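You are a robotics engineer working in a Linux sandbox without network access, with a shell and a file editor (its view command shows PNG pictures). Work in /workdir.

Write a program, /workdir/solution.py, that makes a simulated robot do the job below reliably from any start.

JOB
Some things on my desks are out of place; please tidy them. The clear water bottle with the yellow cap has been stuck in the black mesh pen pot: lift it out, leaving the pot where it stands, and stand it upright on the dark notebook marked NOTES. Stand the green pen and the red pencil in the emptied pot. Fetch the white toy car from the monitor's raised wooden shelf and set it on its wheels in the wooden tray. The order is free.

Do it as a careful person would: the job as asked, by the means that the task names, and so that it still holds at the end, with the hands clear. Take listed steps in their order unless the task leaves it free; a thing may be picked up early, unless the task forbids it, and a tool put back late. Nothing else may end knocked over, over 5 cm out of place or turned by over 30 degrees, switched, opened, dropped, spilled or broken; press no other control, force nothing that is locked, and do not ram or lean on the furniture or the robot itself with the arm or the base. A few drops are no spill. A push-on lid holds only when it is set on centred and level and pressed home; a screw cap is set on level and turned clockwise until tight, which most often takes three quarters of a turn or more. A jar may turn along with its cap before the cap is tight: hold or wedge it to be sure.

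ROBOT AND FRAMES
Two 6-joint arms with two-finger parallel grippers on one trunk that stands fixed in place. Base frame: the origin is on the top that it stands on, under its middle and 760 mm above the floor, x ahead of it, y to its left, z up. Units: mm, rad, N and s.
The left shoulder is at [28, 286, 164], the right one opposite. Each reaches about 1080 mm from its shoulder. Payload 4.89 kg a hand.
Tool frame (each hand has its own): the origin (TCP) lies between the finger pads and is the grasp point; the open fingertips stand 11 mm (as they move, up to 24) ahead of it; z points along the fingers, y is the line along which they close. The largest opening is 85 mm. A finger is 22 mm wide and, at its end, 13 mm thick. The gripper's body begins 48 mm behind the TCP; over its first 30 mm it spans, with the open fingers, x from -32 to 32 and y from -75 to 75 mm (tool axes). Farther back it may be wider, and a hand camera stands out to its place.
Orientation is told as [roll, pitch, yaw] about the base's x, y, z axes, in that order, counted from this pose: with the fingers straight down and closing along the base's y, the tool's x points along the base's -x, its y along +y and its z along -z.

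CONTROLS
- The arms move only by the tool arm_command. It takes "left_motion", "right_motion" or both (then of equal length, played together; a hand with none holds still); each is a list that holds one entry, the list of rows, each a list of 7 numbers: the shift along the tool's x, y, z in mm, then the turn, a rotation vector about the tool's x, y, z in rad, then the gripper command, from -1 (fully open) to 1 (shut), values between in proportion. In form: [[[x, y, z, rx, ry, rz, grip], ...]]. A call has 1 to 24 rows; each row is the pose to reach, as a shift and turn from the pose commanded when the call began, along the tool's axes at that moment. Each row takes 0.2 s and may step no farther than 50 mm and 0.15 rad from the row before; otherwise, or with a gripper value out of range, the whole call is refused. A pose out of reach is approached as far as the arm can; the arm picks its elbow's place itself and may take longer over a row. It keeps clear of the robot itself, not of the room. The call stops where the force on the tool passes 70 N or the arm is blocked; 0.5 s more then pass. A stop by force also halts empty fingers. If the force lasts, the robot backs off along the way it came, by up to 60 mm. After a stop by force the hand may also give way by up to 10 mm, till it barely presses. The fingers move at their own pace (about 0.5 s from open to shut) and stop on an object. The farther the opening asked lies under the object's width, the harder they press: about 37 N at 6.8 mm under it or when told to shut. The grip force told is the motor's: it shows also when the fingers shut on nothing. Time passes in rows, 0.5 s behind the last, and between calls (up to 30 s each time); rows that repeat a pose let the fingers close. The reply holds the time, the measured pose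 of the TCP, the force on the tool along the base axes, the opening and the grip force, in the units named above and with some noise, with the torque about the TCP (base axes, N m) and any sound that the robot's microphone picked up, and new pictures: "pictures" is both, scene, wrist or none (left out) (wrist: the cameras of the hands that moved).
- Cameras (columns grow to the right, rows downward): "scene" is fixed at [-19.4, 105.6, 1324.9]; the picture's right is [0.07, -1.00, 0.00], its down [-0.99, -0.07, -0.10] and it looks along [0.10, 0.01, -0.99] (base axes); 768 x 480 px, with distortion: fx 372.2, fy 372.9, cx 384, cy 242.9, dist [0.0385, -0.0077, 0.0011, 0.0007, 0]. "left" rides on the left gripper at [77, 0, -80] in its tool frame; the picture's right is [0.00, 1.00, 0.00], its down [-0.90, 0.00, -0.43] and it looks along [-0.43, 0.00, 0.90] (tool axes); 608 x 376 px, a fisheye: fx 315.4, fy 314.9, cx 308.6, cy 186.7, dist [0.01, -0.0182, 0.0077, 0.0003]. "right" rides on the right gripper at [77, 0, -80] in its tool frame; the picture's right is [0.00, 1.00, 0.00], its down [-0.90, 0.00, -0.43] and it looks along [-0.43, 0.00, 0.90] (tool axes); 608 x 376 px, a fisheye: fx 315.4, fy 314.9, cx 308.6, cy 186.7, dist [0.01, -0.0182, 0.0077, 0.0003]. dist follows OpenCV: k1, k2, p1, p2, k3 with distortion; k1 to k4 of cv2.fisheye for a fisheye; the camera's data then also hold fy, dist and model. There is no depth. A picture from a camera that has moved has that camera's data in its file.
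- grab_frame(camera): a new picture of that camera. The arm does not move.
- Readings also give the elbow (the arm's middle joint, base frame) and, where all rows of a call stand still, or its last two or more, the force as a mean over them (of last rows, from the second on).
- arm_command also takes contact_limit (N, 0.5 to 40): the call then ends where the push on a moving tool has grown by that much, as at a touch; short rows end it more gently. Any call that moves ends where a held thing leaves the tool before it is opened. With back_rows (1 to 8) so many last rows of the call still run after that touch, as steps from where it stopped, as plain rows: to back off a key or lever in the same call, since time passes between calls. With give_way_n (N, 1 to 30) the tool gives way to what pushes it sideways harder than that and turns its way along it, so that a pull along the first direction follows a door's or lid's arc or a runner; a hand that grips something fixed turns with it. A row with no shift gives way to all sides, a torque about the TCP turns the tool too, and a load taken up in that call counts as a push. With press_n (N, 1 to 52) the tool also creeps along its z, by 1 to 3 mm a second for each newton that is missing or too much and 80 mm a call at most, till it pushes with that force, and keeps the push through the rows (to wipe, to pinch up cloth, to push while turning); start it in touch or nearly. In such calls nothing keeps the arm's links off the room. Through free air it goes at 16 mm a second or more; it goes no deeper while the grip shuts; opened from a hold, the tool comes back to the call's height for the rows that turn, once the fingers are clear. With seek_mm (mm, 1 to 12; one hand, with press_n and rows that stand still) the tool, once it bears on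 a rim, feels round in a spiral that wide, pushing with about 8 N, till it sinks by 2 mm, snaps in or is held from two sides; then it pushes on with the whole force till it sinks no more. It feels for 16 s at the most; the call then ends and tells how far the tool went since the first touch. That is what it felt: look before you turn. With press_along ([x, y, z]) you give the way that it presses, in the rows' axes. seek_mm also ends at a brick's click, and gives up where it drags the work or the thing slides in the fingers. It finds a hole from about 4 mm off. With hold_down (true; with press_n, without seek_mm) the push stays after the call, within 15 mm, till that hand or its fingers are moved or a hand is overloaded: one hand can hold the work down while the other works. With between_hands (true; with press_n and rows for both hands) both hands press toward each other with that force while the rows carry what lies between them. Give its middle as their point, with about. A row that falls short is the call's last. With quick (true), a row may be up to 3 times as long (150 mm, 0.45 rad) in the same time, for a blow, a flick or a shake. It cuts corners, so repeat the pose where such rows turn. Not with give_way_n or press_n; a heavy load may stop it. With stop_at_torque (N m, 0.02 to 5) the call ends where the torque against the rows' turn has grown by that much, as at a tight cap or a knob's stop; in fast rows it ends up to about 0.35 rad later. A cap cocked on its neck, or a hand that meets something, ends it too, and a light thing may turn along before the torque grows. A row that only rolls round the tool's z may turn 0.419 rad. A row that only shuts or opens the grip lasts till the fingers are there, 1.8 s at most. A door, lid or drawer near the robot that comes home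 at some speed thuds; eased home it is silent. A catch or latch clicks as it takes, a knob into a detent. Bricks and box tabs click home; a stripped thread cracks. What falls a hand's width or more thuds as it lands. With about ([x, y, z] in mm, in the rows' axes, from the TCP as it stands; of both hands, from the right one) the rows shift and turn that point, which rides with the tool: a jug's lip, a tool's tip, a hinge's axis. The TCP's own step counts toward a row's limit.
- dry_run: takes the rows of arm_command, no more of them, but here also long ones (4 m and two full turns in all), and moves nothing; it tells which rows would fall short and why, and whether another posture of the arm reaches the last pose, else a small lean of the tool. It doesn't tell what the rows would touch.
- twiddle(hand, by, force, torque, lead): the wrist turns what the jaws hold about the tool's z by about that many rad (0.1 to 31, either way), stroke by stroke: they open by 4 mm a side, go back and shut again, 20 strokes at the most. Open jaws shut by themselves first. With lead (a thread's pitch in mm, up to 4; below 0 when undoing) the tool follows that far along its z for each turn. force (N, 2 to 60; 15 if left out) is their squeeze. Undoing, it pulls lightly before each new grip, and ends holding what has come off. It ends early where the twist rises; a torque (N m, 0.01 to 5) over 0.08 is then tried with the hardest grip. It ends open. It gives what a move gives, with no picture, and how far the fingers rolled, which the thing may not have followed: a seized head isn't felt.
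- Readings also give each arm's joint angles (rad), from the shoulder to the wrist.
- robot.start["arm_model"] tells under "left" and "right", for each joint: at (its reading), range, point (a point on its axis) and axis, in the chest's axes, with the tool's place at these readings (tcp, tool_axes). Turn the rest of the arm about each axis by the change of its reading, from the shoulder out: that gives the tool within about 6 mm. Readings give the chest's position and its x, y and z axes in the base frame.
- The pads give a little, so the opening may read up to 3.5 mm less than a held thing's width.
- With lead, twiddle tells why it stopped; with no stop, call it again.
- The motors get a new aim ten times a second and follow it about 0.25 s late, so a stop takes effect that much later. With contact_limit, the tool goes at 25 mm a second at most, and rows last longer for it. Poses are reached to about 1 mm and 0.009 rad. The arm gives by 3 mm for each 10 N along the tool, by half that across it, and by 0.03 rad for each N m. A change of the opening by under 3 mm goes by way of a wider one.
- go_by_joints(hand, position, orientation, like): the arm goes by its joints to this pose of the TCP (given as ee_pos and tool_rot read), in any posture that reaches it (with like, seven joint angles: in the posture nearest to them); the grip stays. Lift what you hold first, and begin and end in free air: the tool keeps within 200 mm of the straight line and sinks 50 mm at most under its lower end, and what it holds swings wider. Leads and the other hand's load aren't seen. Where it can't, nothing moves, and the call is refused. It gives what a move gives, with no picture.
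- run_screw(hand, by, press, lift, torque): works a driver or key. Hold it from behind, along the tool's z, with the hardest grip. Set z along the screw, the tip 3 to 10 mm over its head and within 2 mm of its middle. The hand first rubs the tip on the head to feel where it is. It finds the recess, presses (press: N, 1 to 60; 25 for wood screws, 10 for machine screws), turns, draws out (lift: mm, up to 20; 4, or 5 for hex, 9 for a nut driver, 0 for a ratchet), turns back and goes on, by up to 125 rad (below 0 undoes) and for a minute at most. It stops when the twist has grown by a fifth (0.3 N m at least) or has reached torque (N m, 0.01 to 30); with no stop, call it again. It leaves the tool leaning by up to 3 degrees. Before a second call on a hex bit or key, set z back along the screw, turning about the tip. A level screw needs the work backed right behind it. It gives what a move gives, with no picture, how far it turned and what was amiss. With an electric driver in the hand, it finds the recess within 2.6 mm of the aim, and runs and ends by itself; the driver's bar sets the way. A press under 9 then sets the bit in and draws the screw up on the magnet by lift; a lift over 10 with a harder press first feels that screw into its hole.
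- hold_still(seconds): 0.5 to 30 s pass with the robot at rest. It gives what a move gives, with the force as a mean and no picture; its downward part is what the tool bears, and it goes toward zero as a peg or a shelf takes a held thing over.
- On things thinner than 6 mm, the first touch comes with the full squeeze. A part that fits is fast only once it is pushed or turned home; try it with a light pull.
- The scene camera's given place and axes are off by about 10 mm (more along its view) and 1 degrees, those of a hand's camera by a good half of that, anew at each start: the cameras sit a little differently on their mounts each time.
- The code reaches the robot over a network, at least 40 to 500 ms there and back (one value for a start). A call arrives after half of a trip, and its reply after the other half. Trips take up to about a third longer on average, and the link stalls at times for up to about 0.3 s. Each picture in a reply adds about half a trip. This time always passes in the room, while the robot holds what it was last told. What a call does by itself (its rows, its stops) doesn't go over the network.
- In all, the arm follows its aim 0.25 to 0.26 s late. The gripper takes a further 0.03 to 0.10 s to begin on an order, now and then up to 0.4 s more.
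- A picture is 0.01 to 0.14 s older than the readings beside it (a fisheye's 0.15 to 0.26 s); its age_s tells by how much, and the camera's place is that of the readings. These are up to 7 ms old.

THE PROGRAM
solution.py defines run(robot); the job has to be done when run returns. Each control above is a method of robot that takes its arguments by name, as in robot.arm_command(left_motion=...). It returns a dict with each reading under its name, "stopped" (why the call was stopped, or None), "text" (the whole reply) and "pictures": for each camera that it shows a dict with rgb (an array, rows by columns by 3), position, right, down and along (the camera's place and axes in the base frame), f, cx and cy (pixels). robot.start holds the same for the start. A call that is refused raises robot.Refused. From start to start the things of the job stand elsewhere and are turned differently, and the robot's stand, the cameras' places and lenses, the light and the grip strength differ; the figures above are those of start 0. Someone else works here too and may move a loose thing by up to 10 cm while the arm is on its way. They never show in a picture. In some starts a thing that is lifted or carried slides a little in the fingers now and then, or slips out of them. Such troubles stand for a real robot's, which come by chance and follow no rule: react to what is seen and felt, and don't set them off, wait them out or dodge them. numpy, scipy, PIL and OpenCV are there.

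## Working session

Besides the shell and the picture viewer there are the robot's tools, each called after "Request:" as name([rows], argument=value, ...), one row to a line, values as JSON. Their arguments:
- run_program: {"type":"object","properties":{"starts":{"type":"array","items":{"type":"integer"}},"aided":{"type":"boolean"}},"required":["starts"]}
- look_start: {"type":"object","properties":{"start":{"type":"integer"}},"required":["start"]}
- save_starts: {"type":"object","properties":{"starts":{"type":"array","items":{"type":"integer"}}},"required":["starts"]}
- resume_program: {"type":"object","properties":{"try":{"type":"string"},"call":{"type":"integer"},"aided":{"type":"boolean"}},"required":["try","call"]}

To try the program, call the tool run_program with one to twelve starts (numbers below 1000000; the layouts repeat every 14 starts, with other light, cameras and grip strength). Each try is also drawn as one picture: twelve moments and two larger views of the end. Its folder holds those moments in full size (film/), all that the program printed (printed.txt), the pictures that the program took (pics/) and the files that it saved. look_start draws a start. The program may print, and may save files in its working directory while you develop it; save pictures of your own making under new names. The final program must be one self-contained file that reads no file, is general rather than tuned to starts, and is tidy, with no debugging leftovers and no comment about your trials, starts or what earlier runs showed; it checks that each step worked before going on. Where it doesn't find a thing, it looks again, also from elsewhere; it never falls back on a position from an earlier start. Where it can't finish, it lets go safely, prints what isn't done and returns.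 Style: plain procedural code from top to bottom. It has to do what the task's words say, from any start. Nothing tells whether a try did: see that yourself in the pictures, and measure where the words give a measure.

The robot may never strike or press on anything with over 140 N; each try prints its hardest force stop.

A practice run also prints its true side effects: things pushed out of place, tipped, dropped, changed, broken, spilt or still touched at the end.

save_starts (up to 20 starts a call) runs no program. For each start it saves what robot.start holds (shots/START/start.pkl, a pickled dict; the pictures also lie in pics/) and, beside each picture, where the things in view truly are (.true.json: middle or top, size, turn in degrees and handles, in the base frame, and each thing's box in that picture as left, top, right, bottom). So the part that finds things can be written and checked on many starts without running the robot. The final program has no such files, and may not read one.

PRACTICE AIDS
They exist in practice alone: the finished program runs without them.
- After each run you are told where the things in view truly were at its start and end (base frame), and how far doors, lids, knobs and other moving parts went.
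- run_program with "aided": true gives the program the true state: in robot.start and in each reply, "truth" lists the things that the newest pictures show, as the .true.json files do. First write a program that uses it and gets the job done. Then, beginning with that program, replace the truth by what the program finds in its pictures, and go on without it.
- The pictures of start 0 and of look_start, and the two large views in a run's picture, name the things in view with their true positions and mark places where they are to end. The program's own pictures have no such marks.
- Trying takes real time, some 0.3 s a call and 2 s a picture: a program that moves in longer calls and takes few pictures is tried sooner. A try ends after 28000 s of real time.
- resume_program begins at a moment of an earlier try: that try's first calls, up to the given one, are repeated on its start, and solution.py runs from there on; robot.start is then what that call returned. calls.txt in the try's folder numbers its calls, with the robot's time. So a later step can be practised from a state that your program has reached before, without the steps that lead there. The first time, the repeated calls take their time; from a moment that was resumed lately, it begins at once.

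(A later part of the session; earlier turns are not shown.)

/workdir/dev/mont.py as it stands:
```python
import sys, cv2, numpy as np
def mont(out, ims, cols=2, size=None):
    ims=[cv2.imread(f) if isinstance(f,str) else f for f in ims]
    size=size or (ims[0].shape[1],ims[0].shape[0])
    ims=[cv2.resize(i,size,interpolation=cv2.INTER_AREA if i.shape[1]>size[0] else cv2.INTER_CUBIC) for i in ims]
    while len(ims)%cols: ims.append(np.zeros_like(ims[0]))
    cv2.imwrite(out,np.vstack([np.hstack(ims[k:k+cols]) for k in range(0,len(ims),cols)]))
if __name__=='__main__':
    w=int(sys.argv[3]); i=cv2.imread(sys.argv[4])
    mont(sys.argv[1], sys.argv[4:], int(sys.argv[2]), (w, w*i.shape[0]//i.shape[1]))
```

```bash
cd /workdir/runs; for s in 4 5 6 7 8 9 10 11 12 13; do echo "== $s"; grep -h "moved\|retry\|TROUBLE" 008_start$s/log.txt | grep -v "placed\|_in \|_over \|held. .* lid\|tray2" | cut -c1-130; grep -h " plan " 008_start$s/log.txt | cut -d' ' -f2,4 | tr '\n' ' '; echo; grep -A5 "car grasp" 008_start$s/log.txt | grep "car grasp\|in hand" | cut -c1-60; done
```

```text
== 4
pen left pencil left 
165.4 car grasp ([-102.8, 995.1, 179.5], 74.1, [0.2, 0.4, 2.
     in hand [-5.6  0.3 11.1] 0 4.0 [165.0, 183.0] 74.1
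     in hand [-5.7 -0.3 11.4] 0 5.0 [165.0, 183.0] 74.1
     in hand [-5.8 -0.  10.7] 0 91.0 [155.0, 172.0] 74.1
     in hand [-6.  -0.3 10.7] 0 90.0 [15.0, 33.0] 74.1
== 5
139.3 TROUBLE do_car the left arm did not get where it should (stopped in row 6 (left hand): the held thing left the tool; the com
   moved trouble 139.3 toy coupe [-103.0, 950.0, 175.0] -> [-154.0, 747.0, 12.0] 10.0 118
pen left pencil left 
136.4 car grasp ([-103.5, 945.4, 178.4], 74.1, [0.5, -0.1, -
     in hand [-4.8  0.5 10.1] 0 4.0 [166.0, 184.0] 74.1
== 6
79.8 TROUBLE the left arm did not get where it should (stopped in row 1 (left hand): the held thing left the tool; the commanded p
   moved pencil_at 169.3 pencil [78.0, -143.0, 4.0] -> [143.0, -90.0, 4.0] 137.0 108
   retry None
251.3 TROUBLE do_car the left arm did not get where it should (stopped in row 6 (left hand): the held thing left the tool; the com
   moved trouble 251.3 toy coupe [-53.0, 947.0, 174.0] -> [-19.0, 619.0, 12.0] 42.0 1
pen left pen left pen left pencil left pencil left 
247.1 car grasp ([-52.8, 946.5, 178.1], 74.1, [0.1, 0.4, 3.4
     in hand [-6.2 -0.1  8.8] 0 4.0 [165.0, 182.0] 74.1
== 7
pen left pencil left 
167.4 car grasp ([-51.5, 946.0, 179.7], 74.1, [0.3, 0.8, -0.
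     in hand [-6.9  0.  10.3] 1 4.0 [165.0, 183.0] 74.1
     in hand [-6.8 -0.3 10.5] 0 4.0 [166.0, 183.0] 74.1
     in hand [-6.1  0.   9.9] 0 90.0 [156.0, 173.0] 74.1
     in hand [-7.1 -0.5 10.9] 0 90.0 [16.0, 33.0] 74.1
== 8
146.2 TROUBLE do_car the left arm did not get where it should (stopped in row 7 (left hand): the held thing left the tool; the com
   moved trouble 146.2 toy coupe [-102.0, 949.0, 174.0] -> [50.0, 794.0, 12.0] -98.0 0
pen left pencil left 
142.8 car grasp ([-103.7, 946.0, 179.2], 74.3, [1.0, 0.6, 3.
     in hand [-6.9  0.3 10.1] 1 4.0 [166.0, 183.0] 74.3
== 9
pen left pencil left 
168.1 car grasp ([-55.0, 946.5, 179.7], 74.1, [0.3, -0.6, 2.
     in hand [-6.4  0.5 10. ] 3 5.0 [164.0, 185.0] 74.1
     in hand [-7.2  0.6 10.4] 3 5.0 [165.0, 186.0] 74.1
     in hand [-6.6  0.4 10.1] 3 91.0 [153.0, 174.0] 74.1
     in hand [-6.9  0.9  9.4] 3 91.0 [16.0, 36.0] 74.1
== 10
pen left pencil left 
165.1 car grasp ([-54.3, 946.9, 178.1], 73.9, [-0.8, 0.4, 0.
     in hand [-6.   0.2  8.7] 0 4.0 [167.0, 185.0] 73.9
     in hand [-6.9  0.2  8.7] 0 4.0 [168.0, 185.0] 73.9
     in hand [-6.6  0.3  8.5] 0 90.0 [154.0, 172.0] 73.9
     in hand [-6.2  0.   8.4] 0 90.0 [19.0, 36.0] 73.9
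== 11
   moved pen_at 64.3 pencil [152.0, -84.0, 4.0] -> [117.0, -43.0, 4.0] 144.0 0
   moved pen_lift 67.6 pen [260.0, -50.0, 5.0] -> [268.0, -47.0, 4.0] 97.0 54
87.4 TROUBLE the left arm did not get where it should (stopped in row 12 (left hand): the held thing left the tool; the commanded 
   moved pen_lost 87.4 pen [267.0, -48.0, 34.0] -> [266.0, -35.0, 5.0] 91.0 18
206.9 TROUBLE do_car the left arm did not get where it should (stopped in row 8 (left hand): the held thing left the tool; the com
   moved trouble 206.9 toy coupe [-42.0, 798.0, 178.0] -> [74.0, 807.0, 12.0] -22.0 0
pen left pen left pen left pencil left 
200.9 car grasp ([-53.7, 946.7, 178.8], 73.9, [-0.4, 0.1, 0.
     in hand [-6.   0.3  9.5] 1 4.0 [165.0, 183.0] 73.9
     in hand [-5.9  0.2  9.5] 1 4.0 [170.0, 187.0] 73.9
== 12
pen left pencil left 
159.2 car grasp ([-103.9, 997.1, 178.8], 73.9, [-0.2, 0.5, -
     in hand [-6.8  0.3  9.9] 0 4.0 [166.0, 183.0] 73.9
     in hand [-6.7  0.2  9.6] 0 4.0 [166.0, 183.0] 73.9
     in hand [-6.6  0.3  9.4] 0 90.0 [156.0, 173.0] 73.9
     in hand [-6.4 -0.4  9.6] 0 90.0 [18.0, 35.0] 73.9
== 13
180.0 TROUBLE do_car the left arm did not get where it should (stopped in row 20 (left hand): the held thing left the tool; the co
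   moved trouble 180.0 toy coupe [-41.0, 798.0, 172.0] -> [372.0, 152.0, -672.0] -17.0 88
   moved trouble 180.0 toy coupe [372.0, 152.0, -672.0] -> [559.0, 111.0, -746.0] -35.0 9
pen left pencil left 
170.8 car grasp ([-52.5, 947.0, 180.1], 74.1, [0.8, -0.5, 3.
     in hand [-8.3  0.4 10.5] 0 4.0 [164.0, 182.0] 74.1
     in hand [-8.   0.6 11. ] 0 4.0 [163.0, 181.0] 73.7
```

```bash
cd /workdir && ls && ls dev runs && cat dev/p1_motion.py
```

```text
dev
pics
runs
shots
solution.py
start0
dev:
aided1.py
base0.py
devhooks.py
geo.py
m0.png
m1.png
m2.png
m3.png
m4.png
m5.png
mont.py
p1_motion.py
s0big.png
v.png
vs.py

runs:
003_start0
004_start2
005_start0
006_start2
006_start3
006_start4
006_start5
007_start3
008_start10
008_start11
008_start12
008_start13
008_start4
008_start5
008_start6
008_start7
008_start8
008_start9
import math
from types import SimpleNamespace

import cv2
import numpy as np
from scipy.optimize import least_squares
from scipy.spatial.transform import Rotation

# A pose is (x, y, z, yaw, lean) in mm and degrees; the fingers always close along a level line.
# With lean > 0 they point ahead along yaw and the camera is underneath, with lean < 0 it is on top.
UP = np.array([0.0, 0.0, 1.0])
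FINGERS_DOWN = np.diag([-1.0, 1.0, -1.0])
SIDE = {"left": 1.0, "right": -1.0}
UPPER_ARM, FOREARM, WRIST_OFFSET, WRIST_LINK, TOOL_LENGTH = 425.0, 392.0, 134.0, 100.0, 242.0
FULL_OPENING = 85.0
TRAVEL_Z = 400.0

state = SimpleNamespace()


class Trouble(Exception):
    """A step did not work out."""


# ---------------------------------------------------------------- geometry of arm and hand

def flat(degrees):
    return np.array([math.cos(math.radians(degrees)), math.sin(math.radians(degrees)), 0.0])


def bearing(vector):
    return math.degrees(math.atan2(vector[1], vector[0]))


def wrap(degrees, around=0.0):
    return around + (degrees - around + 180.0) % 360.0 - 180.0


def unit(vector):
    return vector / np.linalg.norm(vector)


def make_pose(point, yaw, lean):
    return np.array([point[0], point[1], point[2], yaw, lean], float)


def shifted(pose, by):
    return make_pose(pose[:3] + by, pose[3], pose[4])


def tool_axes(pose):
    ahead, lean = flat(pose[3]), math.radians(pose[4])
    along = ahead * math.sin(lean) - UP * math.cos(lean)
    return np.column_stack([-ahead * math.cos(lean) - UP * math.sin(lean), flat(pose[3] + 90), along])


def tip_length(opening):
    """How far the fingertips stand ahead of the TCP."""
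    return float(np.interp(opening, [10, 35, 55, 75, 85], [24.3, 23.4, 20.1, 14.8, 11.0]))


def tip_drop(opening, lean):
    """How far the lowest corner of the fingertips lies under the TCP."""
    return tip_length(opening) * math.cos(math.radians(lean)) + 11.0 * abs(math.sin(math.radians(lean)))


def arm_base(hand):
    point = state.robot.start["arm_model"][hand]["point"][0]
    return np.array(point) + state.robot.start["chest position"]


def heading(hand, pose):
    """Direction in which the arm points when the tool is at this pose."""
    reach = pose[:3] - TOOL_LENGTH * tool_axes(pose)[:, 2] - arm_base(hand)
    sine = min(1.0, WRIST_OFFSET / max(math.hypot(reach[0], reach[1]), 1.0))
    return wrap(bearing(reach), 40 * SIDE[hand]) + SIDE[hand] * math.degrees(math.asin(sine))


def unwound(hand, pose):
    """The same pose with the yaw that the last joint can reach."""
    return make_pose(pose, wrap(pose[3], heading(hand, pose)), pose[4])


def arm_points(hand, pose):
    """Shoulder, elbow and the wrist's corners for a pose, or None where the joints would be near their ends."""
    axes, base = tool_axes(pose), arm_base(hand)
    ahead = flat(heading(hand, pose))
    left = np.array([-ahead[1], ahead[0], 0.0])
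    wrist = pose[:3] - TOOL_LENGTH * axes[:, 2]
    link = np.cross(axes[:, 2], left)
    if math.hypot(*(wrist - base)[:2]) < WRIST_OFFSET + 50 or np.linalg.norm(link) < 0.35:
        return None
    link = unit(link)
    inner = wrist - WRIST_LINK * link
    out, high = (inner - base) @ ahead, inner[2] - base[2]
    span = math.hypot(out, high)
    if not 170 < span < UPPER_ARM + FOREARM - 15 or link @ axes[:, 0] > math.cos(math.radians(14)):
        return None
    rise = math.atan2(high, out) + math.acos((UPPER_ARM**2 + span**2 - FOREARM**2) / (2 * UPPER_ARM * span))
    elbow = base + UPPER_ARM * (math.cos(rise) * ahead + math.sin(rise) * UP)
    offset = -SIDE[hand] * WRIST_OFFSET * left
    return base + offset, elbow + offset, elbow, inner - offset, inner, wrist


# ---------------------------------------------------------------- moving

def call(control, **arguments):
    reply = getattr(state.robot, control)(**arguments)
    if "left_ee_pos" in reply:
        state.reading = reply
    return reply


def tool_frame(hand):
    turn = Rotation.from_euler("xyz", state.reading[hand + "_tool_rot"]).as_matrix()
    return np.array(state.reading[hand + "_ee_pos"], float), turn @ FINGERS_DOWN


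def pose_now(hand):
    _, pitch, yaw = np.degrees(state.reading[hand + "_tool_rot"])
    return unwound(hand, make_pose(state.reading[hand + "_ee_pos"], yaw, -pitch))


def gap(hand):
    return state.reading[hand + "_finger_gap"]


def rows_for(hand, poses):
    origin, axes = tool_frame(hand)
    grip = 1.0 - 2.0 * state.opening[hand] / FULL_OPENING
    return [[*(axes.T @ (pose[:3] - origin)).tolist(),
             *Rotation.from_matrix(axes.T @ tool_axes(pose)).as_rotvec().tolist(), grip] for pose in poses]


def subdivide(poses, step, turn):
    """Poses along the straight legs through the given ones, at most step mm and turn degrees apart."""
    result = []
    for a, b in zip(poses, poses[1:]):
        count = math.ceil(max(np.linalg.norm(b[:3] - a[:3]) / step, np.linalg.norm(b[3:] - a[3:]) / turn, 1e-6))
        result += [a + (b - a) * (i + 1) / count for i in range(count)]
    return result


def move(hand, poses, step=40.0, **options):
    """Go through the poses in straight legs. Returns why the arm stopped early, or None."""
    todo = subdivide([pose_now(hand), *poses], step, 7.0)
    while todo:
        reply = call("arm_command", **{hand + "_motion": [rows_for(hand, todo[:22])]}, **options)
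        if reply["stopped"]:
            return reply["stopped"]
        todo = todo[22:]
    return None


def go(hand, poses, step=40.0):
    """Move through free air and make sure that the tool has arrived."""
    stopped = move(hand, poses, step)
    error = pose_now(hand) - poses[-1]
    if stopped or np.linalg.norm(error[:3]) > 12 or np.abs(wrap(error[3:])).max() > 4:
        raise Trouble(f"the {hand} arm did not get where it should ({stopped or 'it fell short'})")


def set_opening(hand, opening):
    state.opening[hand] = float(np.clip(opening, 0.0, FULL_OPENING))
    row = [0.0] * 6 + [1.0 - 2.0 * state.opening[hand] / FULL_OPENING]
    call("arm_command", **{hand + "_motion": [[row] * 3]})
    return gap(hand)


def swing(hand, start, goal):
    """Poses on an arc round the arm's base from start to goal."""
    base = arm_base(hand)
    ends = [np.array([math.hypot(*(pose[:2] - base[:2])), wrap(bearing(pose[:3] - base), 40 * SIDE[hand]), *pose[2:]])
            for pose in (start, goal)]
    count = 1 + int(abs(ends[1][1] - ends[0][1]) // 20)
    arc = [ends[0] + (ends[1] - ends[0]) * (i + 1) / count for i in range(count)]
    return [make_pose(base * [1, 1, 0] + radius * flat(angle) + z * UP, yaw, lean) for radius, angle, z, yaw, lean in arc]


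def route(hand, start, goal, height=TRAVEL_Z):
    """Up to the height, round to the goal and down to it."""
    goal = unwound(hand, goal)
    first, last = (make_pose([pose[0], pose[1], max(pose[2], height)], pose[3], pose[4]) for pose in (start, goal))
    return [first, *swing(hand, first, last), goal]


def travel(hand, goal, height=TRAVEL_Z, step=40.0):
    go(hand, route(hand, pose_now(hand), goal, height), step)


def can_follow(hand, poses):
    """Whether the arm can go through these poses without meeting the robot or the end of a joint."""
    try:
        reply = call("dry_run", **{hand + "_motion": [rows_for(hand, poses)]})
    except state.robot.Refused:
        return False
    state.dry_text = reply["text"]
    return "would fall short" not in reply["text"]


def park(hand):
    """Swing an arm out to its own side, which also turns its shoulder away from the middle of the desk."""
    direction, radius = (50.0, 480.0) if hand == "left" else (-85.0, 600.0)
    travel(hand, make_pose(arm_base(hand) * [1, 1, 0] + radius * flat(direction) + 420 * UP, direction, 0))
```

```bash
cd /workdir && cat dev/devhooks.py dev/aided1.py dev/vs.py dev/geo.py
```

```text
import pickle as _pickle
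_count = [0]
def dev_save(view, tag, truth):
    d = dict(view); d['rgb'] = cv2.imencode('.png', view['rgb'])[1]; d['tag'] = tag; d['truth'] = truth
    _count[0] += 1
    _pickle.dump(d, open('v%03d_%s.pkl' % (_count[0], tag), 'wb'))

KNOWN = {}
def look(hand, tag):
    r = call("grab_frame", camera=hand)
    v = dict(r["pictures"][hand]); v['hand'] = hand
    if hand != 'scene': v['tool'] = tool_frame(hand); v['gap'] = gap(hand)
    dev_save(v, tag, r.get('truth'))
    for t in r.get('truth') or []:
        if 'centre' in t and t['name'] in ('water bottle','notebook','pen','pencil','pen pot','toy coupe','wooden tray','lid'):
            old = KNOWN.get(t['name'])
            if old and np.linalg.norm(np.subtract(old['centre'], t['centre'])) > 2 and not (hand != 'scene' and gap(hand) > 2 and state.opening[hand] == 0 and np.linalg.norm(tool_frame(hand)[0]-t['centre']) < 130):
                print('   moved', tag, round(state.reading['time_s'],1), t['name'], old['centre'], '->', t['centre'], t['yaw'], t.get('tilt'))
            KNOWN[t['name']] = t
        if t['name'] == 'pen pot' and 'top' in t and 'pen pot' not in KNOWN:
            KNOWN['pen pot'] = dict(centre=[t['top'][0], t['top'][1], 49])
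    return v
def at(name): return np.array(KNOWN[name]['centre'], float)
_log = open('log.txt', 'w')
def print(*a):
    _log.write(' '.join(map(str, a)) + '\n'); _log.flush()
def say(*a): print(round(state.reading['time_s'],1), *a)
def status(hand): return state.reading[hand+'_ee_pos'], gap(hand), state.reading[hand+'_force'], state.reading[hand+'_finger_force'], state.reading['stopped']

def survey(hand):
    s = SIDE[hand]
    for x, y, z, yaw, lean in [(450, 120, 400, -10, -25), (430, -110, 400, -70, -22), (230, -60, 400, -150, -12), (260, 90, 400, -90, -20)]:
        travel(hand, make_pose([x, s*y, z], s*yaw, lean)); look(hand, 'survey')

def do_bottle(hand='left'):
    cap = at('lid') + 7*UP
    yaw = heading(hand, make_pose(cap, 0, 0)) - 20*SIDE[hand]
    travel(hand, make_pose(cap + 110*UP, yaw, -15)); look(hand, 'cap'); cap = at('lid') + 7*UP
    set_opening(hand, 60)
    go(hand, [make_pose(cap + 45*UP, yaw, 0)]); look(hand, 'cap2'); cap = at('lid') + 7*UP
    go(hand, [make_pose(cap + 45*UP, yaw, 0)])
    st = move(hand, [make_pose(cap + 4*UP, yaw, 0)], 5, contact_limit=5); look(hand, 'cap_at')
    if st or np.linalg.norm(at('lid') + 7*UP - cap) > 3:
        print('   retry', st); go(hand, [make_pose(cap + 150*UP, yaw, 0)]); look(hand, 'cap'); return do_bottle()
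    set_opening(hand, 0); say('bottle grasp', status(hand))
    go(hand, [make_pose(cap + 20*UP, yaw, 0)], 8); call('hold_still', seconds=0.6); say('bottle lifted', status(hand))
    go(hand, [make_pose(cap + 115*UP, yaw, 0)], 15); say('bottle up', status(hand)); look(hand, 'held'); print('     in hand bottle', (at('water bottle')-pose_now(hand)[:3]).round(1), KNOWN['water bottle']['tilt'])
    nb = at('notebook')*[1,1,0]
    go(hand, [make_pose(nb + (cap[2]+115)*UP, yaw, 0)], 20); look(hand, 'held2'); say('bottle over', status(hand))
    nb = at('notebook')*[1,1,0]
    go(hand, [make_pose(nb + (cap[2]+115)*UP, yaw, 0), make_pose(nb + (cap[2]+30)*UP, yaw, 0)], 20); look(hand, 'held3'); print('     in hand bottle', (at('water bottle')-pose_now(hand)[:3]).round(1), KNOWN['water bottle']['tilt'])
    move(hand, [make_pose(nb + (cap[2]-5)*UP, yaw, 0)], 3, contact_limit=4); say('bottle down', status(hand))
    set_opening(hand, 70)
    go(hand, [shifted(pose_now(hand), 110*UP)], 20); look(hand, 'placed')

def spheres(hand, pose):
    pts = arm_points(hand, pose)
    if pts is None: return None
    A = tool_axes(pose)
    loc = np.array([[0,55,-55,22],[0,-55,-55,22],[0,0,-85,42],[0,0,-130,42],[0,0,-180,42],[0,0,-242,58],[82,0,-88,22]], float)
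    out = [np.c_[loc[:,:3]@A.T + pose[:3], loc[:,3]]]
    for a, b in [(2,3),(3,4),(4,5)]:
        out.append(np.c_[np.linspace(pts[a], pts[b], 5), np.full(5, 55.0)])
    return np.vstack(out)
def clearance(hand, poses, cyl):
    worst = 1e9
    for p in subdivide(poses, 50, 20):
        s = spheres(hand, p)
        if s is None: return -999
        for x, y, r, top in cyl:
            d = np.hypot(np.maximum(np.hypot(s[:,0]-x, s[:,1]-y)-r, 0), np.maximum(s[:,2]-top, 0)) - s[:,3]
            worst = min(worst, d.min())
    return worst

def plan_stick(name, length, hands, used):
    c = at(name); d = flat(KNOWN[name]['yaw']); pot = at('pen pot'); b = at('water bottle')
    cyl = [(b[0], b[1], 33, 230), (pot[0]+200, pot[1]-270, 62, 272), (pot[0]-120, pot[1]-315, 60, 52)]
    opts = []
    for hand in hands:
        for e in (1, -1):
            for gl in (-35, -25, -15):
                pinch = c + e*d*(length/2 - 35)
                g = make_pose([0,0,0], bearing(e*d), gl); A = tool_axes(g)
                p = pinch*[1,1,0] - (A[:,2]*24 + A[:,0]*-11)*[1,1,0] + UP*(tip_drop(10, gl) + 0.3)
                g = unwound(hand, make_pose(p, g[3], gl))
                foot = A.T @ (c - e*d*length/2 - p)
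                c1 = clearance(hand, [shifted(g, 270*UP), g], cyl)
                if c1 < 0: continue
                for yaw in range(-180, 180, 30):
                    if used is not None and abs(wrap(yaw-used)) < 55: continue
                    q = make_pose([0,0,0], yaw, gl + 76); B = tool_axes(q)
                    side = 0 if used is None else -8*flat(used)
                    q = unwound(hand, make_pose(pot*[1,1,0] - 6*flat(yaw) + side + 4*UP - B@foot, yaw, q[4]))
                    over = shifted(q, 125*UP - 10*flat(yaw))
                    way = route(hand, g, over, 270)
                    c2 = clearance(hand, [g]+way+[q], cyl)
                    if c2 < 0: continue
                    cost = -min(c1, c2, 60) + 0.1*abs(q[3]-g[3]) + 0.5*(gl+35) + 0.1*abs(q[3]-heading(hand,q)) + (15 if hand != state.active else 0)
                    opts.append((cost, hand, g, way, q, foot, c1, c2))
    opts.sort(key=lambda o: o[0]); say(name, len(opts), 'options')
    return opts

def do_stick(name, length, used):
    for hand in (state.active, 'right' if state.active == 'left' else 'left'):
        if hand != state.active:
            park(state.active); state.active = hand; survey(hand)
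        set_opening(hand, 36)
        bad = set(); plan = None
        for o in plan_stick(name, length, [hand], used):
            _, hand, g, way, q, foot, c1, c2 = o
            if tuple(g) in bad: continue
            first = route(hand, pose_now(hand), shifted(g, 200*UP), 330) + [g]
            if not can_follow(hand, first): bad.add(tuple(g)); print('  no', g.round(), state.dry_text[:170]); continue
            if can_follow(hand, first + way + [q]): plan = o; break
            print('  no2', q.round(), state.dry_text[:170])
        if plan: break
    else: raise Trouble('no plan')
    say(name, 'plan', hand, g.round(), q.round(), round(c1), round(c2))
    c0 = at(name)
    travel(hand, shifted(g, 200*UP), 330); look(hand, name+'_high')
    go(hand, [shifted(g, 50*UP)]); look(hand, name+'_low')
    if np.linalg.norm(at(name)-c0) > 3:
        go(hand, [shifted(g, 300*UP)]); return do_stick(name, length, used)
    go(hand, [shifted(g, 12*UP)], 20)
    st = move(hand, [g], 4, contact_limit=4); look(hand, name+'_at')
    if st or np.linalg.norm(at(name)-c0) > 3:
        print('   retry', st); go(hand, [shifted(g, 300*UP)]); look(hand, name+'_again'); return do_stick(name, length, used)
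    set_opening(hand, 0); say(name, 'grasp', status(hand))
    go(hand, [shifted(g, 30*UP)], 10); look(hand, name+'_lift'); say(name, 'lift', status(hand))
    if gap(hand) < 3:
        set_opening(hand, 36); go(hand, [shifted(g, 300*UP)]); look(hand, name+'_again'); return do_stick(name, length, used)
    def inhand():
        t = KNOWN[name]; o, A = tool_frame(hand)
        print('     in hand', (A.T@(at(name)-o)).round(1), t['tilt'], t['yaw'], t['foot_top_z'])
    inhand()
    p0 = at('pen pot')
    try: go(hand, way, 30)
    except Trouble as e:
        say('TROUBLE', e, status(hand), state.reading['text'][-300:]); look(hand, name+'_lost'); set_opening(hand, 36); survey(hand); print(KNOWN[name]); return do_stick(name, length, used)
    look(hand, name+'_over'); say(name, 'over', status(hand)); inhand()
    q = shifted(q, at('pen pot')-p0)
    go(hand, [shifted(q, 125*UP - 10*flat(q[3])), shifted(q, 15*UP)], 15); look(hand, name+'_in'); inhand()
    move(hand, [shifted(q, -6*UP)], 3, contact_limit=2.5); say(name, 'down', status(hand), q.round(1))
    set_opening(hand, 30)
    p = pose_now(hand); back = shifted(p, -60*tool_axes(p)[:,2])
    go(hand, [back, shifted(back, 100*UP)], 20); look(hand, name+'_placed')
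    travel(hand, make_pose(at('pen pot')*[1,1,0] + 330*UP, q[3], -20), 330); look(hand, name+'_placed2')
    print('   ', KNOWN[name])
    return q[3]

def do_car(hand='left'):
    if state.active != hand: park(state.active); state.active = hand
    set_opening(hand, 85)
    travel(hand, make_pose([60, 790, 400], 90, 10)); look(hand, 'shelf')
    go(hand, [make_pose([-120, 780, 400], 90, 10)]); look(hand, 'shelf')
    go(hand, [make_pose([-50, 770, 290], 90, 30)]); look(hand, 'shelf')
    c = at('toy coupe'); yaw = wrap(KNOWN['toy coupe']['yaw'] + 90, 90)
    if abs(yaw-90) > 90: yaw = wrap(yaw+180, 90)
    yaw = wrap(yaw+180, heading(hand, pose_now(hand))); lean = -38
    go(hand, [make_pose([c[0], 740, 330], 90, 0), make_pose([c[0], 740, 330], yaw, -10), make_pose([c[0], 800, 260], yaw, lean)]); look(hand, 'car_far')
    for k in range(2):
        c = at('toy coupe'); yaw = wrap(KNOWN['toy coupe']['yaw'] - 90, yaw)
        g = make_pose([0,0,0], yaw, lean); A = tool_axes(g)
        g = make_pose(c*[1,1,0] + UP*(159 + tip_drop(72, lean) + 0.5), yaw, lean)
        pre = shifted(g, 8*UP + 45*flat(yaw))
        go(hand, [shifted(pre, 60*flat(yaw)), pre] if k == 0 else [pre], 25); look(hand, 'car_near')
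    say('car pre', status(hand), g.round(1))
    st = move(hand, [shifted(g, 6*UP + 5*flat(yaw)), g], 4, contact_limit=4); look(hand, 'car_at')
    if st or np.linalg.norm(at('toy coupe')-c) > 3:
        print('   retry', st); go(hand, [shifted(g, 8*UP), shifted(g, 8*UP + 190*flat(yaw))], 25); return do_car()
    set_opening(hand, 0); say('car grasp', status(hand))
    go(hand, [shifted(g, 8*UP)], 4); look(hand, 'car_lift')
    def inhand():
        t = KNOWN['toy coupe']; o, A = tool_frame(hand)
        print('     in hand', (A.T@(at('toy coupe')-o)).round(1), t['tilt'], t['yaw'], t['foot_top_z'], gap(hand))
    inhand(); off = A.T @ (c - g[:3])
    go(hand, [shifted(g, 8*UP + 150*flat(yaw))], 25); look(hand, 'car_out'); inhand()
    tr = at('wooden tray')
    qy = wrap(KNOWN['wooden tray']['yaw'] + 90, heading(hand, make_pose(tr, 0, 0)))
    best = None
    for y in (qy, qy+180):
        q = unwound(hand, make_pose(tr*[1,1,0] + UP*(g[2]-159+6), y, lean))
        if arm_points(hand, q) is not None and (best is None or abs(q[3]-heading(hand,q)) < abs(best[3]-heading(hand,best))): best = q
    q = best
    way = route(hand, pose_now(hand), shifted(q, 150*UP), 260)
    go(hand, way, 30); look(hand, 'tray'); inhand()
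    q = shifted(q, at('wooden tray')-tr - 15*flat(q[3]) - (tool_axes(q)@off)*[1,1,0])
    go(hand, [shifted(q, 100*UP), shifted(q, 12*UP)], 20); look(hand, 'tray2'); inhand()
    move(hand, [shifted(q, -6*UP)], 3, contact_limit=3); say('car down', status(hand), q.round(1))
    go(hand, [shifted(pose_now(hand), 0.7*UP)])
    set_opening(hand, 85)
    go(hand, [shifted(q, 30*UP), shifted(q, 200*UP)], 20); look(hand, 'car_placed')
    print('   ', KNOWN['toy coupe'])


def guard(f, *a):
    try: return f(*a)
    except Trouble as e:
        h = state.active
        say('TROUBLE', f.__name__, e, status(h), 'thud' in state.reading['text']); look(h, 'trouble'); look('scene', 'trouble')
        p = pose_now(h)
        if p[1] > 700: move(h, [make_pose([p[0], min(p[1], 790), p[2]], p[3], p[4])]); p = pose_now(h)
        move(h, [make_pose([p[0], p[1], 400], p[3], p[4])]); set_opening(h, 85); look(h, 'trouble2')
        if p[1] < 500: survey(h)
        print({k: (v['centre'], v.get('yaw'), v.get('tilt')) for k, v in KNOWN.items()})
def run(robot):
    state.robot, state.reading, state.opening, state.active = robot, robot.start, {"left": 85.0, "right": 85.0}, 'left'
    for hand in SIDE:
        p = pose_now(hand); go(hand, [make_pose([p[0], p[1], 420], p[3], p[4])])
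    park('right')
    survey('left')
    guard(do_bottle)
    pot = at('pen pot')*[1,1,0]
    travel('left', make_pose(pot + 310*UP, pose_now('left')[3], -20), 330); look('left', 'pot')
    go('left', [make_pose(pot + 310*UP + 70*flat(120), pose_now('left')[3], -10)]); look('left', 'pot')
    used = guard(do_stick, 'pen', 142, None)
    guard(do_stick, 'pencil', 172, used)
    guard(do_car)
    travel('left', make_pose([450, 120, 400], -10, -25)); look('left', 'end'); travel('left', make_pose([430, -110, 400], -70, -22)); look('left', 'end')
import sys, glob, pickle, cv2
from mont import mont
def load(f):
    v=pickle.load(open(f,'rb')); v['rgb']=cv2.imdecode(v['rgb'],1); v['file']=f; return v
if __name__=='__main__':
    # vs.py cols width globs...
    fs=[f for g in sys.argv[3:] for f in sorted(glob.glob('../runs/'+g+'*.pkl'))]
    ims=[]
    for f in fs:
        i=load(f)['rgb'][...,::-1].copy(); cv2.putText(i,f[8:-4],(5,18),0,0.6,(0,255,255),2); ims.append(i)
    w=int(sys.argv[2]); mont('v.png',ims,int(sys.argv[1]),(w,w*376//608))
import numpy as np, cv2, pickle
def rays(p, px):
    px=np.asarray(px,float).reshape(-1,1,2)
    K=np.array([[p['f'],0,p['cx']],[0,p['fy'],p['cy']],[0,0,1]])
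    u=(cv2.fisheye.undistortPoints(px,K,np.array(p['dist'])) if p['model']=='fisheye' else cv2.undistortPoints(px,K,np.array(p['dist']))).reshape(-1,2)
    d=np.c_[u,np.ones(len(u))]@np.array([p['right'],p['down'],p['along']])
    return d/np.linalg.norm(d,axis=1,keepdims=True)
def tri(obs):
    A=np.zeros((3,3));b=np.zeros(3)
    for p,px in obs:
        d=rays(p,px)[0];M=np.eye(3)-np.outer(d,d);A+=M;b+=M@p['position']
    return np.linalg.solve(A,b)
def onz(p,px,z):
    d=rays(p,px); return p['position']+d*((z-p['position'][2])/d[:,2])[:,None]
```

```bash
cd /workdir/runs && ls 008_start5 | head -80 | tr '\n' ' '; echo; for s in 4 5 6 7 8 9 10 11 12 13; do echo "== $s"; grep -A12 "car pre" 008_start$s/log.txt | cut -c1-200 | grep -v "^{" ; done
```

```text
calls.txt film film.png log.txt pics printed.txt solution.py v001_survey.pkl v002_survey.pkl v003_survey.pkl v004_survey.pkl v005_cap.pkl v006_cap2.pkl v007_cap_at.pkl v008_held.pkl v009_held2.pkl v010_held3.pkl v011_placed.pkl v012_pot.pkl v013_pot.pkl v014_pen_high.pkl v015_pen_low.pkl v016_pen_at.pkl v017_pen_lift.pkl v018_pen_over.pkl v019_pen_in.pkl v020_pen_placed.pkl v021_pen_placed2.pkl v022_pencil_high.pkl v023_pencil_low.pkl v024_pencil_at.pkl v025_pencil_lift.pkl v026_pencil_over.pkl v027_pencil_in.pkl v028_pencil_placed.pkl v029_pencil_placed2.pkl v030_shelf.pkl v031_shelf.pkl v032_shelf.pkl v033_car_far.pkl v034_car_near.pkl v035_car_near.pkl v036_car_at.pkl v037_car_lift.pkl v038_trouble.pkl v039_trouble.pkl v040_trouble2.pkl v041_end.pkl v042_end.pkl 
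== 4
159.6 car pre ([-99.3, 951.2, 186.6], 85.4, [-0.4, -0.5, -0.4], 0.1, None) [-103.   997.   178.6  274.   -38. ]
165.4 car grasp ([-102.8, 995.1, 179.5], 74.1, [0.2, 0.4, 2.8], 22.7, None)
     in hand [-5.6  0.3 11.1] 0 4.0 [165.0, 183.0] 74.1
     in hand [-5.7 -0.3 11.4] 0 5.0 [165.0, 183.0] 74.1
     in hand [-5.8 -0.  10.7] 0 91.0 [155.0, 172.0] 74.1
     in hand [-6.  -0.3 10.7] 0 90.0 [15.0, 33.0] 74.1
187.3 car down ([464.2, 110.9, 29.7], 74.1, [-0.2, -0.9, 0.9], 22.8, "stopped in row 4 (left hand): the force on the tool changed by as much as was asked; the commanded pose now lies on the row's line
   moved car_placed 193.0 toy coupe [461.0, 111.0, 24.0] -> [463.0, 110.0, 18.0] 91.0 0
    {'name': 'toy coupe', 'centre': [463.0, 110.0, 18.0], 'size': [74.0, 27.0, 17.0], 'yaw': 91.0, 'tilt': 0, 'foot_top_z': [9.0, 26.0]}
== 5
131.7 car pre ([-100.1, 900.5, 186.1], 85.3, [-0.7, 0.7, 0.3], 0.0, None) [-103.   947.   178.6  274.   -38. ]
136.4 car grasp ([-103.5, 945.4, 178.4], 74.1, [0.5, -0.1, -1.0], 40.1, None)
     in hand [-4.8  0.5 10.1] 0 4.0 [166.0, 184.0] 74.1
139.3 TROUBLE do_car the left arm did not get where it should (stopped in row 6 (left hand): the held thing left the tool; the commanded pose is now the measured one) ([-97.5, 865.1, 185.5], 0.1, [-1.
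   moved trouble 139.3 toy coupe [-103.0, 950.0, 175.0] -> [-154.0, 747.0, 12.0] 10.0 118
== 6
240.7 car pre ([-49.5, 902.1, 188.2], 85.4, [0.3, 0.0, -0.6], 0.0, None) [-53.  947.  178.6 274.  -38. ]
247.1 car grasp ([-52.8, 946.5, 178.1], 74.1, [0.1, 0.4, 3.4], 36.0, None)
     in hand [-6.2 -0.1  8.8] 0 4.0 [165.0, 182.0] 74.1
251.3 TROUBLE do_car the left arm did not get where it should (stopped in row 6 (left hand): the held thing left the tool; the commanded pose is now the measured one) ([-41.7, 822.0, 188.2], 0.1, [-0.
   moved trouble 251.3 toy coupe [-53.0, 947.0, 174.0] -> [-19.0, 619.0, 12.0] 42.0 1
== 7
161.1 car pre ([-49.4, 901.5, 187.0], 85.1, [-0.5, -0.5, 1.3], 0.0, None) [-53.  947.  178.6 274.  -38. ]
167.4 car grasp ([-51.5, 946.0, 179.7], 74.1, [0.3, 0.8, -0.2], 28.3, None)
     in hand [-6.9  0.  10.3] 1 4.0 [165.0, 183.0] 74.1
     in hand [-6.8 -0.3 10.5] 0 4.0 [166.0, 183.0] 74.1
     in hand [-6.1  0.   9.9] 0 90.0 [156.0, 173.0] 74.1
     in hand [-7.1 -0.5 10.9] 0 90.0 [16.0, 33.0] 74.1
189.6 car down ([514.7, 60.2, 29.9], 74.1, [-0.3, 0.1, 1.3], 28.8, "stopped in row 4 (left hand): the force on the tool changed by as much as was asked; the commanded pose now lies on the row's line, 
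   moved car_placed 195.2 toy coupe [513.0, 59.0, 24.0] -> [513.0, 60.0, 18.0] 90.0 0
    {'name': 'toy coupe', 'centre': [513.0, 60.0, 18.0], 'size': [74.0, 27.0, 17.0], 'yaw': 90.0, 'tilt': 0, 'foot_top_z': [9.0, 26.0]}
== 8
138.1 car pre ([-100.3, 902.8, 186.3], 85.1, [0.4, 0.0, 0.8], 0.1, None) [-103.   947.   178.6  274.   -38. ]
142.8 car grasp ([-103.7, 946.0, 179.2], 74.3, [1.0, 0.6, 3.0], 37.6, None)
     in hand [-6.9  0.3 10.1] 1 4.0 [166.0, 183.0] 74.3
146.2 TROUBLE do_car the left arm did not get where it should (stopped in row 7 (left hand): the held thing left the tool; the commanded pose is now the measured one) ([-93.4, 817.0, 188.7], 0.0, [-0.
   moved trouble 146.2 toy coupe [-102.0, 949.0, 174.0] -> [50.0, 794.0, 12.0] -98.0 0
== 9
162.3 car pre ([-50.2, 901.7, 187.0], 84.7, [0.5, -0.3, -0.3], 0.0, None) [-53.  947.  178.6 274.  -38. ]
168.1 car grasp ([-55.0, 946.5, 179.7], 74.1, [0.3, -0.6, 2.9], 37.9, None)
     in hand [-6.4  0.5 10. ] 3 5.0 [164.0, 185.0] 74.1
     in hand [-7.2  0.6 10.4] 3 5.0 [165.0, 186.0] 74.1
     in hand [-6.6  0.4 10.1] 3 91.0 [153.0, 174.0] 74.1
     in hand [-6.9  0.9  9.4] 3 91.0 [16.0, 36.0] 74.1
190.2 car down ([515.0, 60.7, 29.9], 73.3, [-0.2, 0.5, 1.1], 36.9, "stopped in row 5 (left hand): the force on the tool changed by as much as was asked; the commanded pose now lies on the row's line, 
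   moved car_placed 195.7 toy coupe [511.0, 61.0, 26.0] -> [514.0, 61.0, 18.0] 91.0 0
    {'name': 'toy coupe', 'centre': [514.0, 61.0, 18.0], 'size': [74.0, 27.0, 17.0], 'yaw': 91.0, 'tilt': 0, 'foot_top_z': [9.0, 26.0]}
== 10
159.4 car pre ([-50.1, 901.9, 186.8], 85.2, [0.0, 1.2, 0.0], 0.0, None) [-53.  947.  178.6 274.  -38. ]
165.1 car grasp ([-54.3, 946.9, 178.1], 73.9, [-0.8, 0.4, 0.1], 22.6, None)
     in hand [-6.   0.2  8.7] 0 4.0 [167.0, 185.0] 73.9
     in hand [-6.9  0.2  8.7] 0 4.0 [168.0, 185.0] 73.9
     in hand [-6.6  0.3  8.5] 0 90.0 [154.0, 172.0] 73.9
     in hand [-6.2  0.   8.4] 0 90.0 [19.0, 36.0] 73.9
187.3 car down ([515.1, 59.0, 28.2], 73.9, [-0.1, 0.3, 0.5], 23.0, "stopped in row 6 (left hand): the force on the tool changed by as much as was asked; the commanded pose now lies on the row's line, 
   moved car_placed 192.7 toy coupe [513.0, 61.0, 28.0] -> [514.0, 60.0, 18.0] 90.0 0
    {'name': 'toy coupe', 'centre': [514.0, 60.0, 18.0], 'size': [74.0, 27.0, 17.0], 'yaw': 90.0, 'tilt': 0, 'foot_top_z': [9.0, 26.0]}
== 11
195.4 car pre ([-49.5, 901.3, 186.4], 85.1, [0.3, 0.2, 0.3], 0.1, None) [-53.  947.  178.6 274.  -38. ]
200.9 car grasp ([-53.7, 946.7, 178.8], 73.9, [-0.4, 0.1, 0.6], 33.8, None)
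     in hand [-6.   0.3  9.5] 1 4.0 [165.0, 183.0] 73.9
     in hand [-5.9  0.2  9.5] 1 4.0 [170.0, 187.0] 73.9
206.9 TROUBLE do_car the left arm did not get where it should (stopped in row 8 (left hand): the held thing left the tool; the commanded pose is now the measured one) ([26.1, 815.6, 261.1], 0.2, [-0.6
   moved trouble 206.9 toy coupe [-42.0, 798.0, 178.0] -> [74.0, 807.0, 12.0] -22.0 0
== 12
153.9 car pre ([-100.4, 952.3, 186.9], 85.4, [0.6, 0.2, -0.2], 0.0, None) [-103.   997.   178.6  274.   -38. ]
159.2 car grasp ([-103.9, 997.1, 178.8], 73.9, [-0.2, 0.5, -0.1], 23.6, None)
     in hand [-6.8  0.3  9.9] 0 4.0 [166.0, 183.0] 73.9
     in hand [-6.7  0.2  9.6] 0 4.0 [166.0, 183.0] 73.9
     in hand [-6.6  0.3  9.4] 0 90.0 [156.0, 173.0] 73.9
     in hand [-6.4 -0.4  9.6] 0 90.0 [18.0, 35.0] 73.9
180.3 car down ([465.8, 111.3, 29.0], 73.9, [-0.3, -0.2, 1.0], 22.9, "stopped in row 5 (left hand): the force on the tool changed by as much as was asked; the commanded pose now lies on the row's line
   moved car_placed 185.7 toy coupe [465.0, 111.0, 27.0] -> [466.0, 111.0, 18.0] 90.0 0
    {'name': 'toy coupe', 'centre': [466.0, 111.0, 18.0], 'size': [74.0, 27.0, 17.0], 'yaw': 90.0, 'tilt': 0, 'foot_top_z': [9.0, 26.0]}
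== 13
164.6 car pre ([-50.0, 901.9, 187.1], 85.4, [-0.2, -0.8, 0.0], 0.1, None) [-53.  947.  178.6 274.  -38. ]
170.8 car grasp ([-52.5, 947.0, 180.1], 74.1, [0.8, -0.5, 3.1], 40.6, None)
     in hand [-8.3  0.4 10.5] 0 4.0 [164.0, 182.0] 74.1
     in hand [-8.   0.6 11. ] 0 4.0 [163.0, 181.0] 73.7
180.0 TROUBLE do_car the left arm did not get where it should (stopped in row 20 (left hand): the held thing left the tool; the commanded pose is now the measured one) ([345.3, 785.2, 260.7], 0.1, [-0
   moved trouble 180.0 toy coupe [-41.0, 798.0, 172.0] -> [372.0, 152.0, -672.0] -17.0 88
   moved trouble 180.0 toy coupe [372.0, 152.0, -672.0] -> [559.0, 111.0, -746.0] -35.0 9
```

```bash
cd /workdir/dev && python3 vs.py 3 608 '008_start4/v*shelf' '008_start4/v*car_far' '008_start4/v*car_at' '008_start4/v*car_out'
```

```text
(no output)
```

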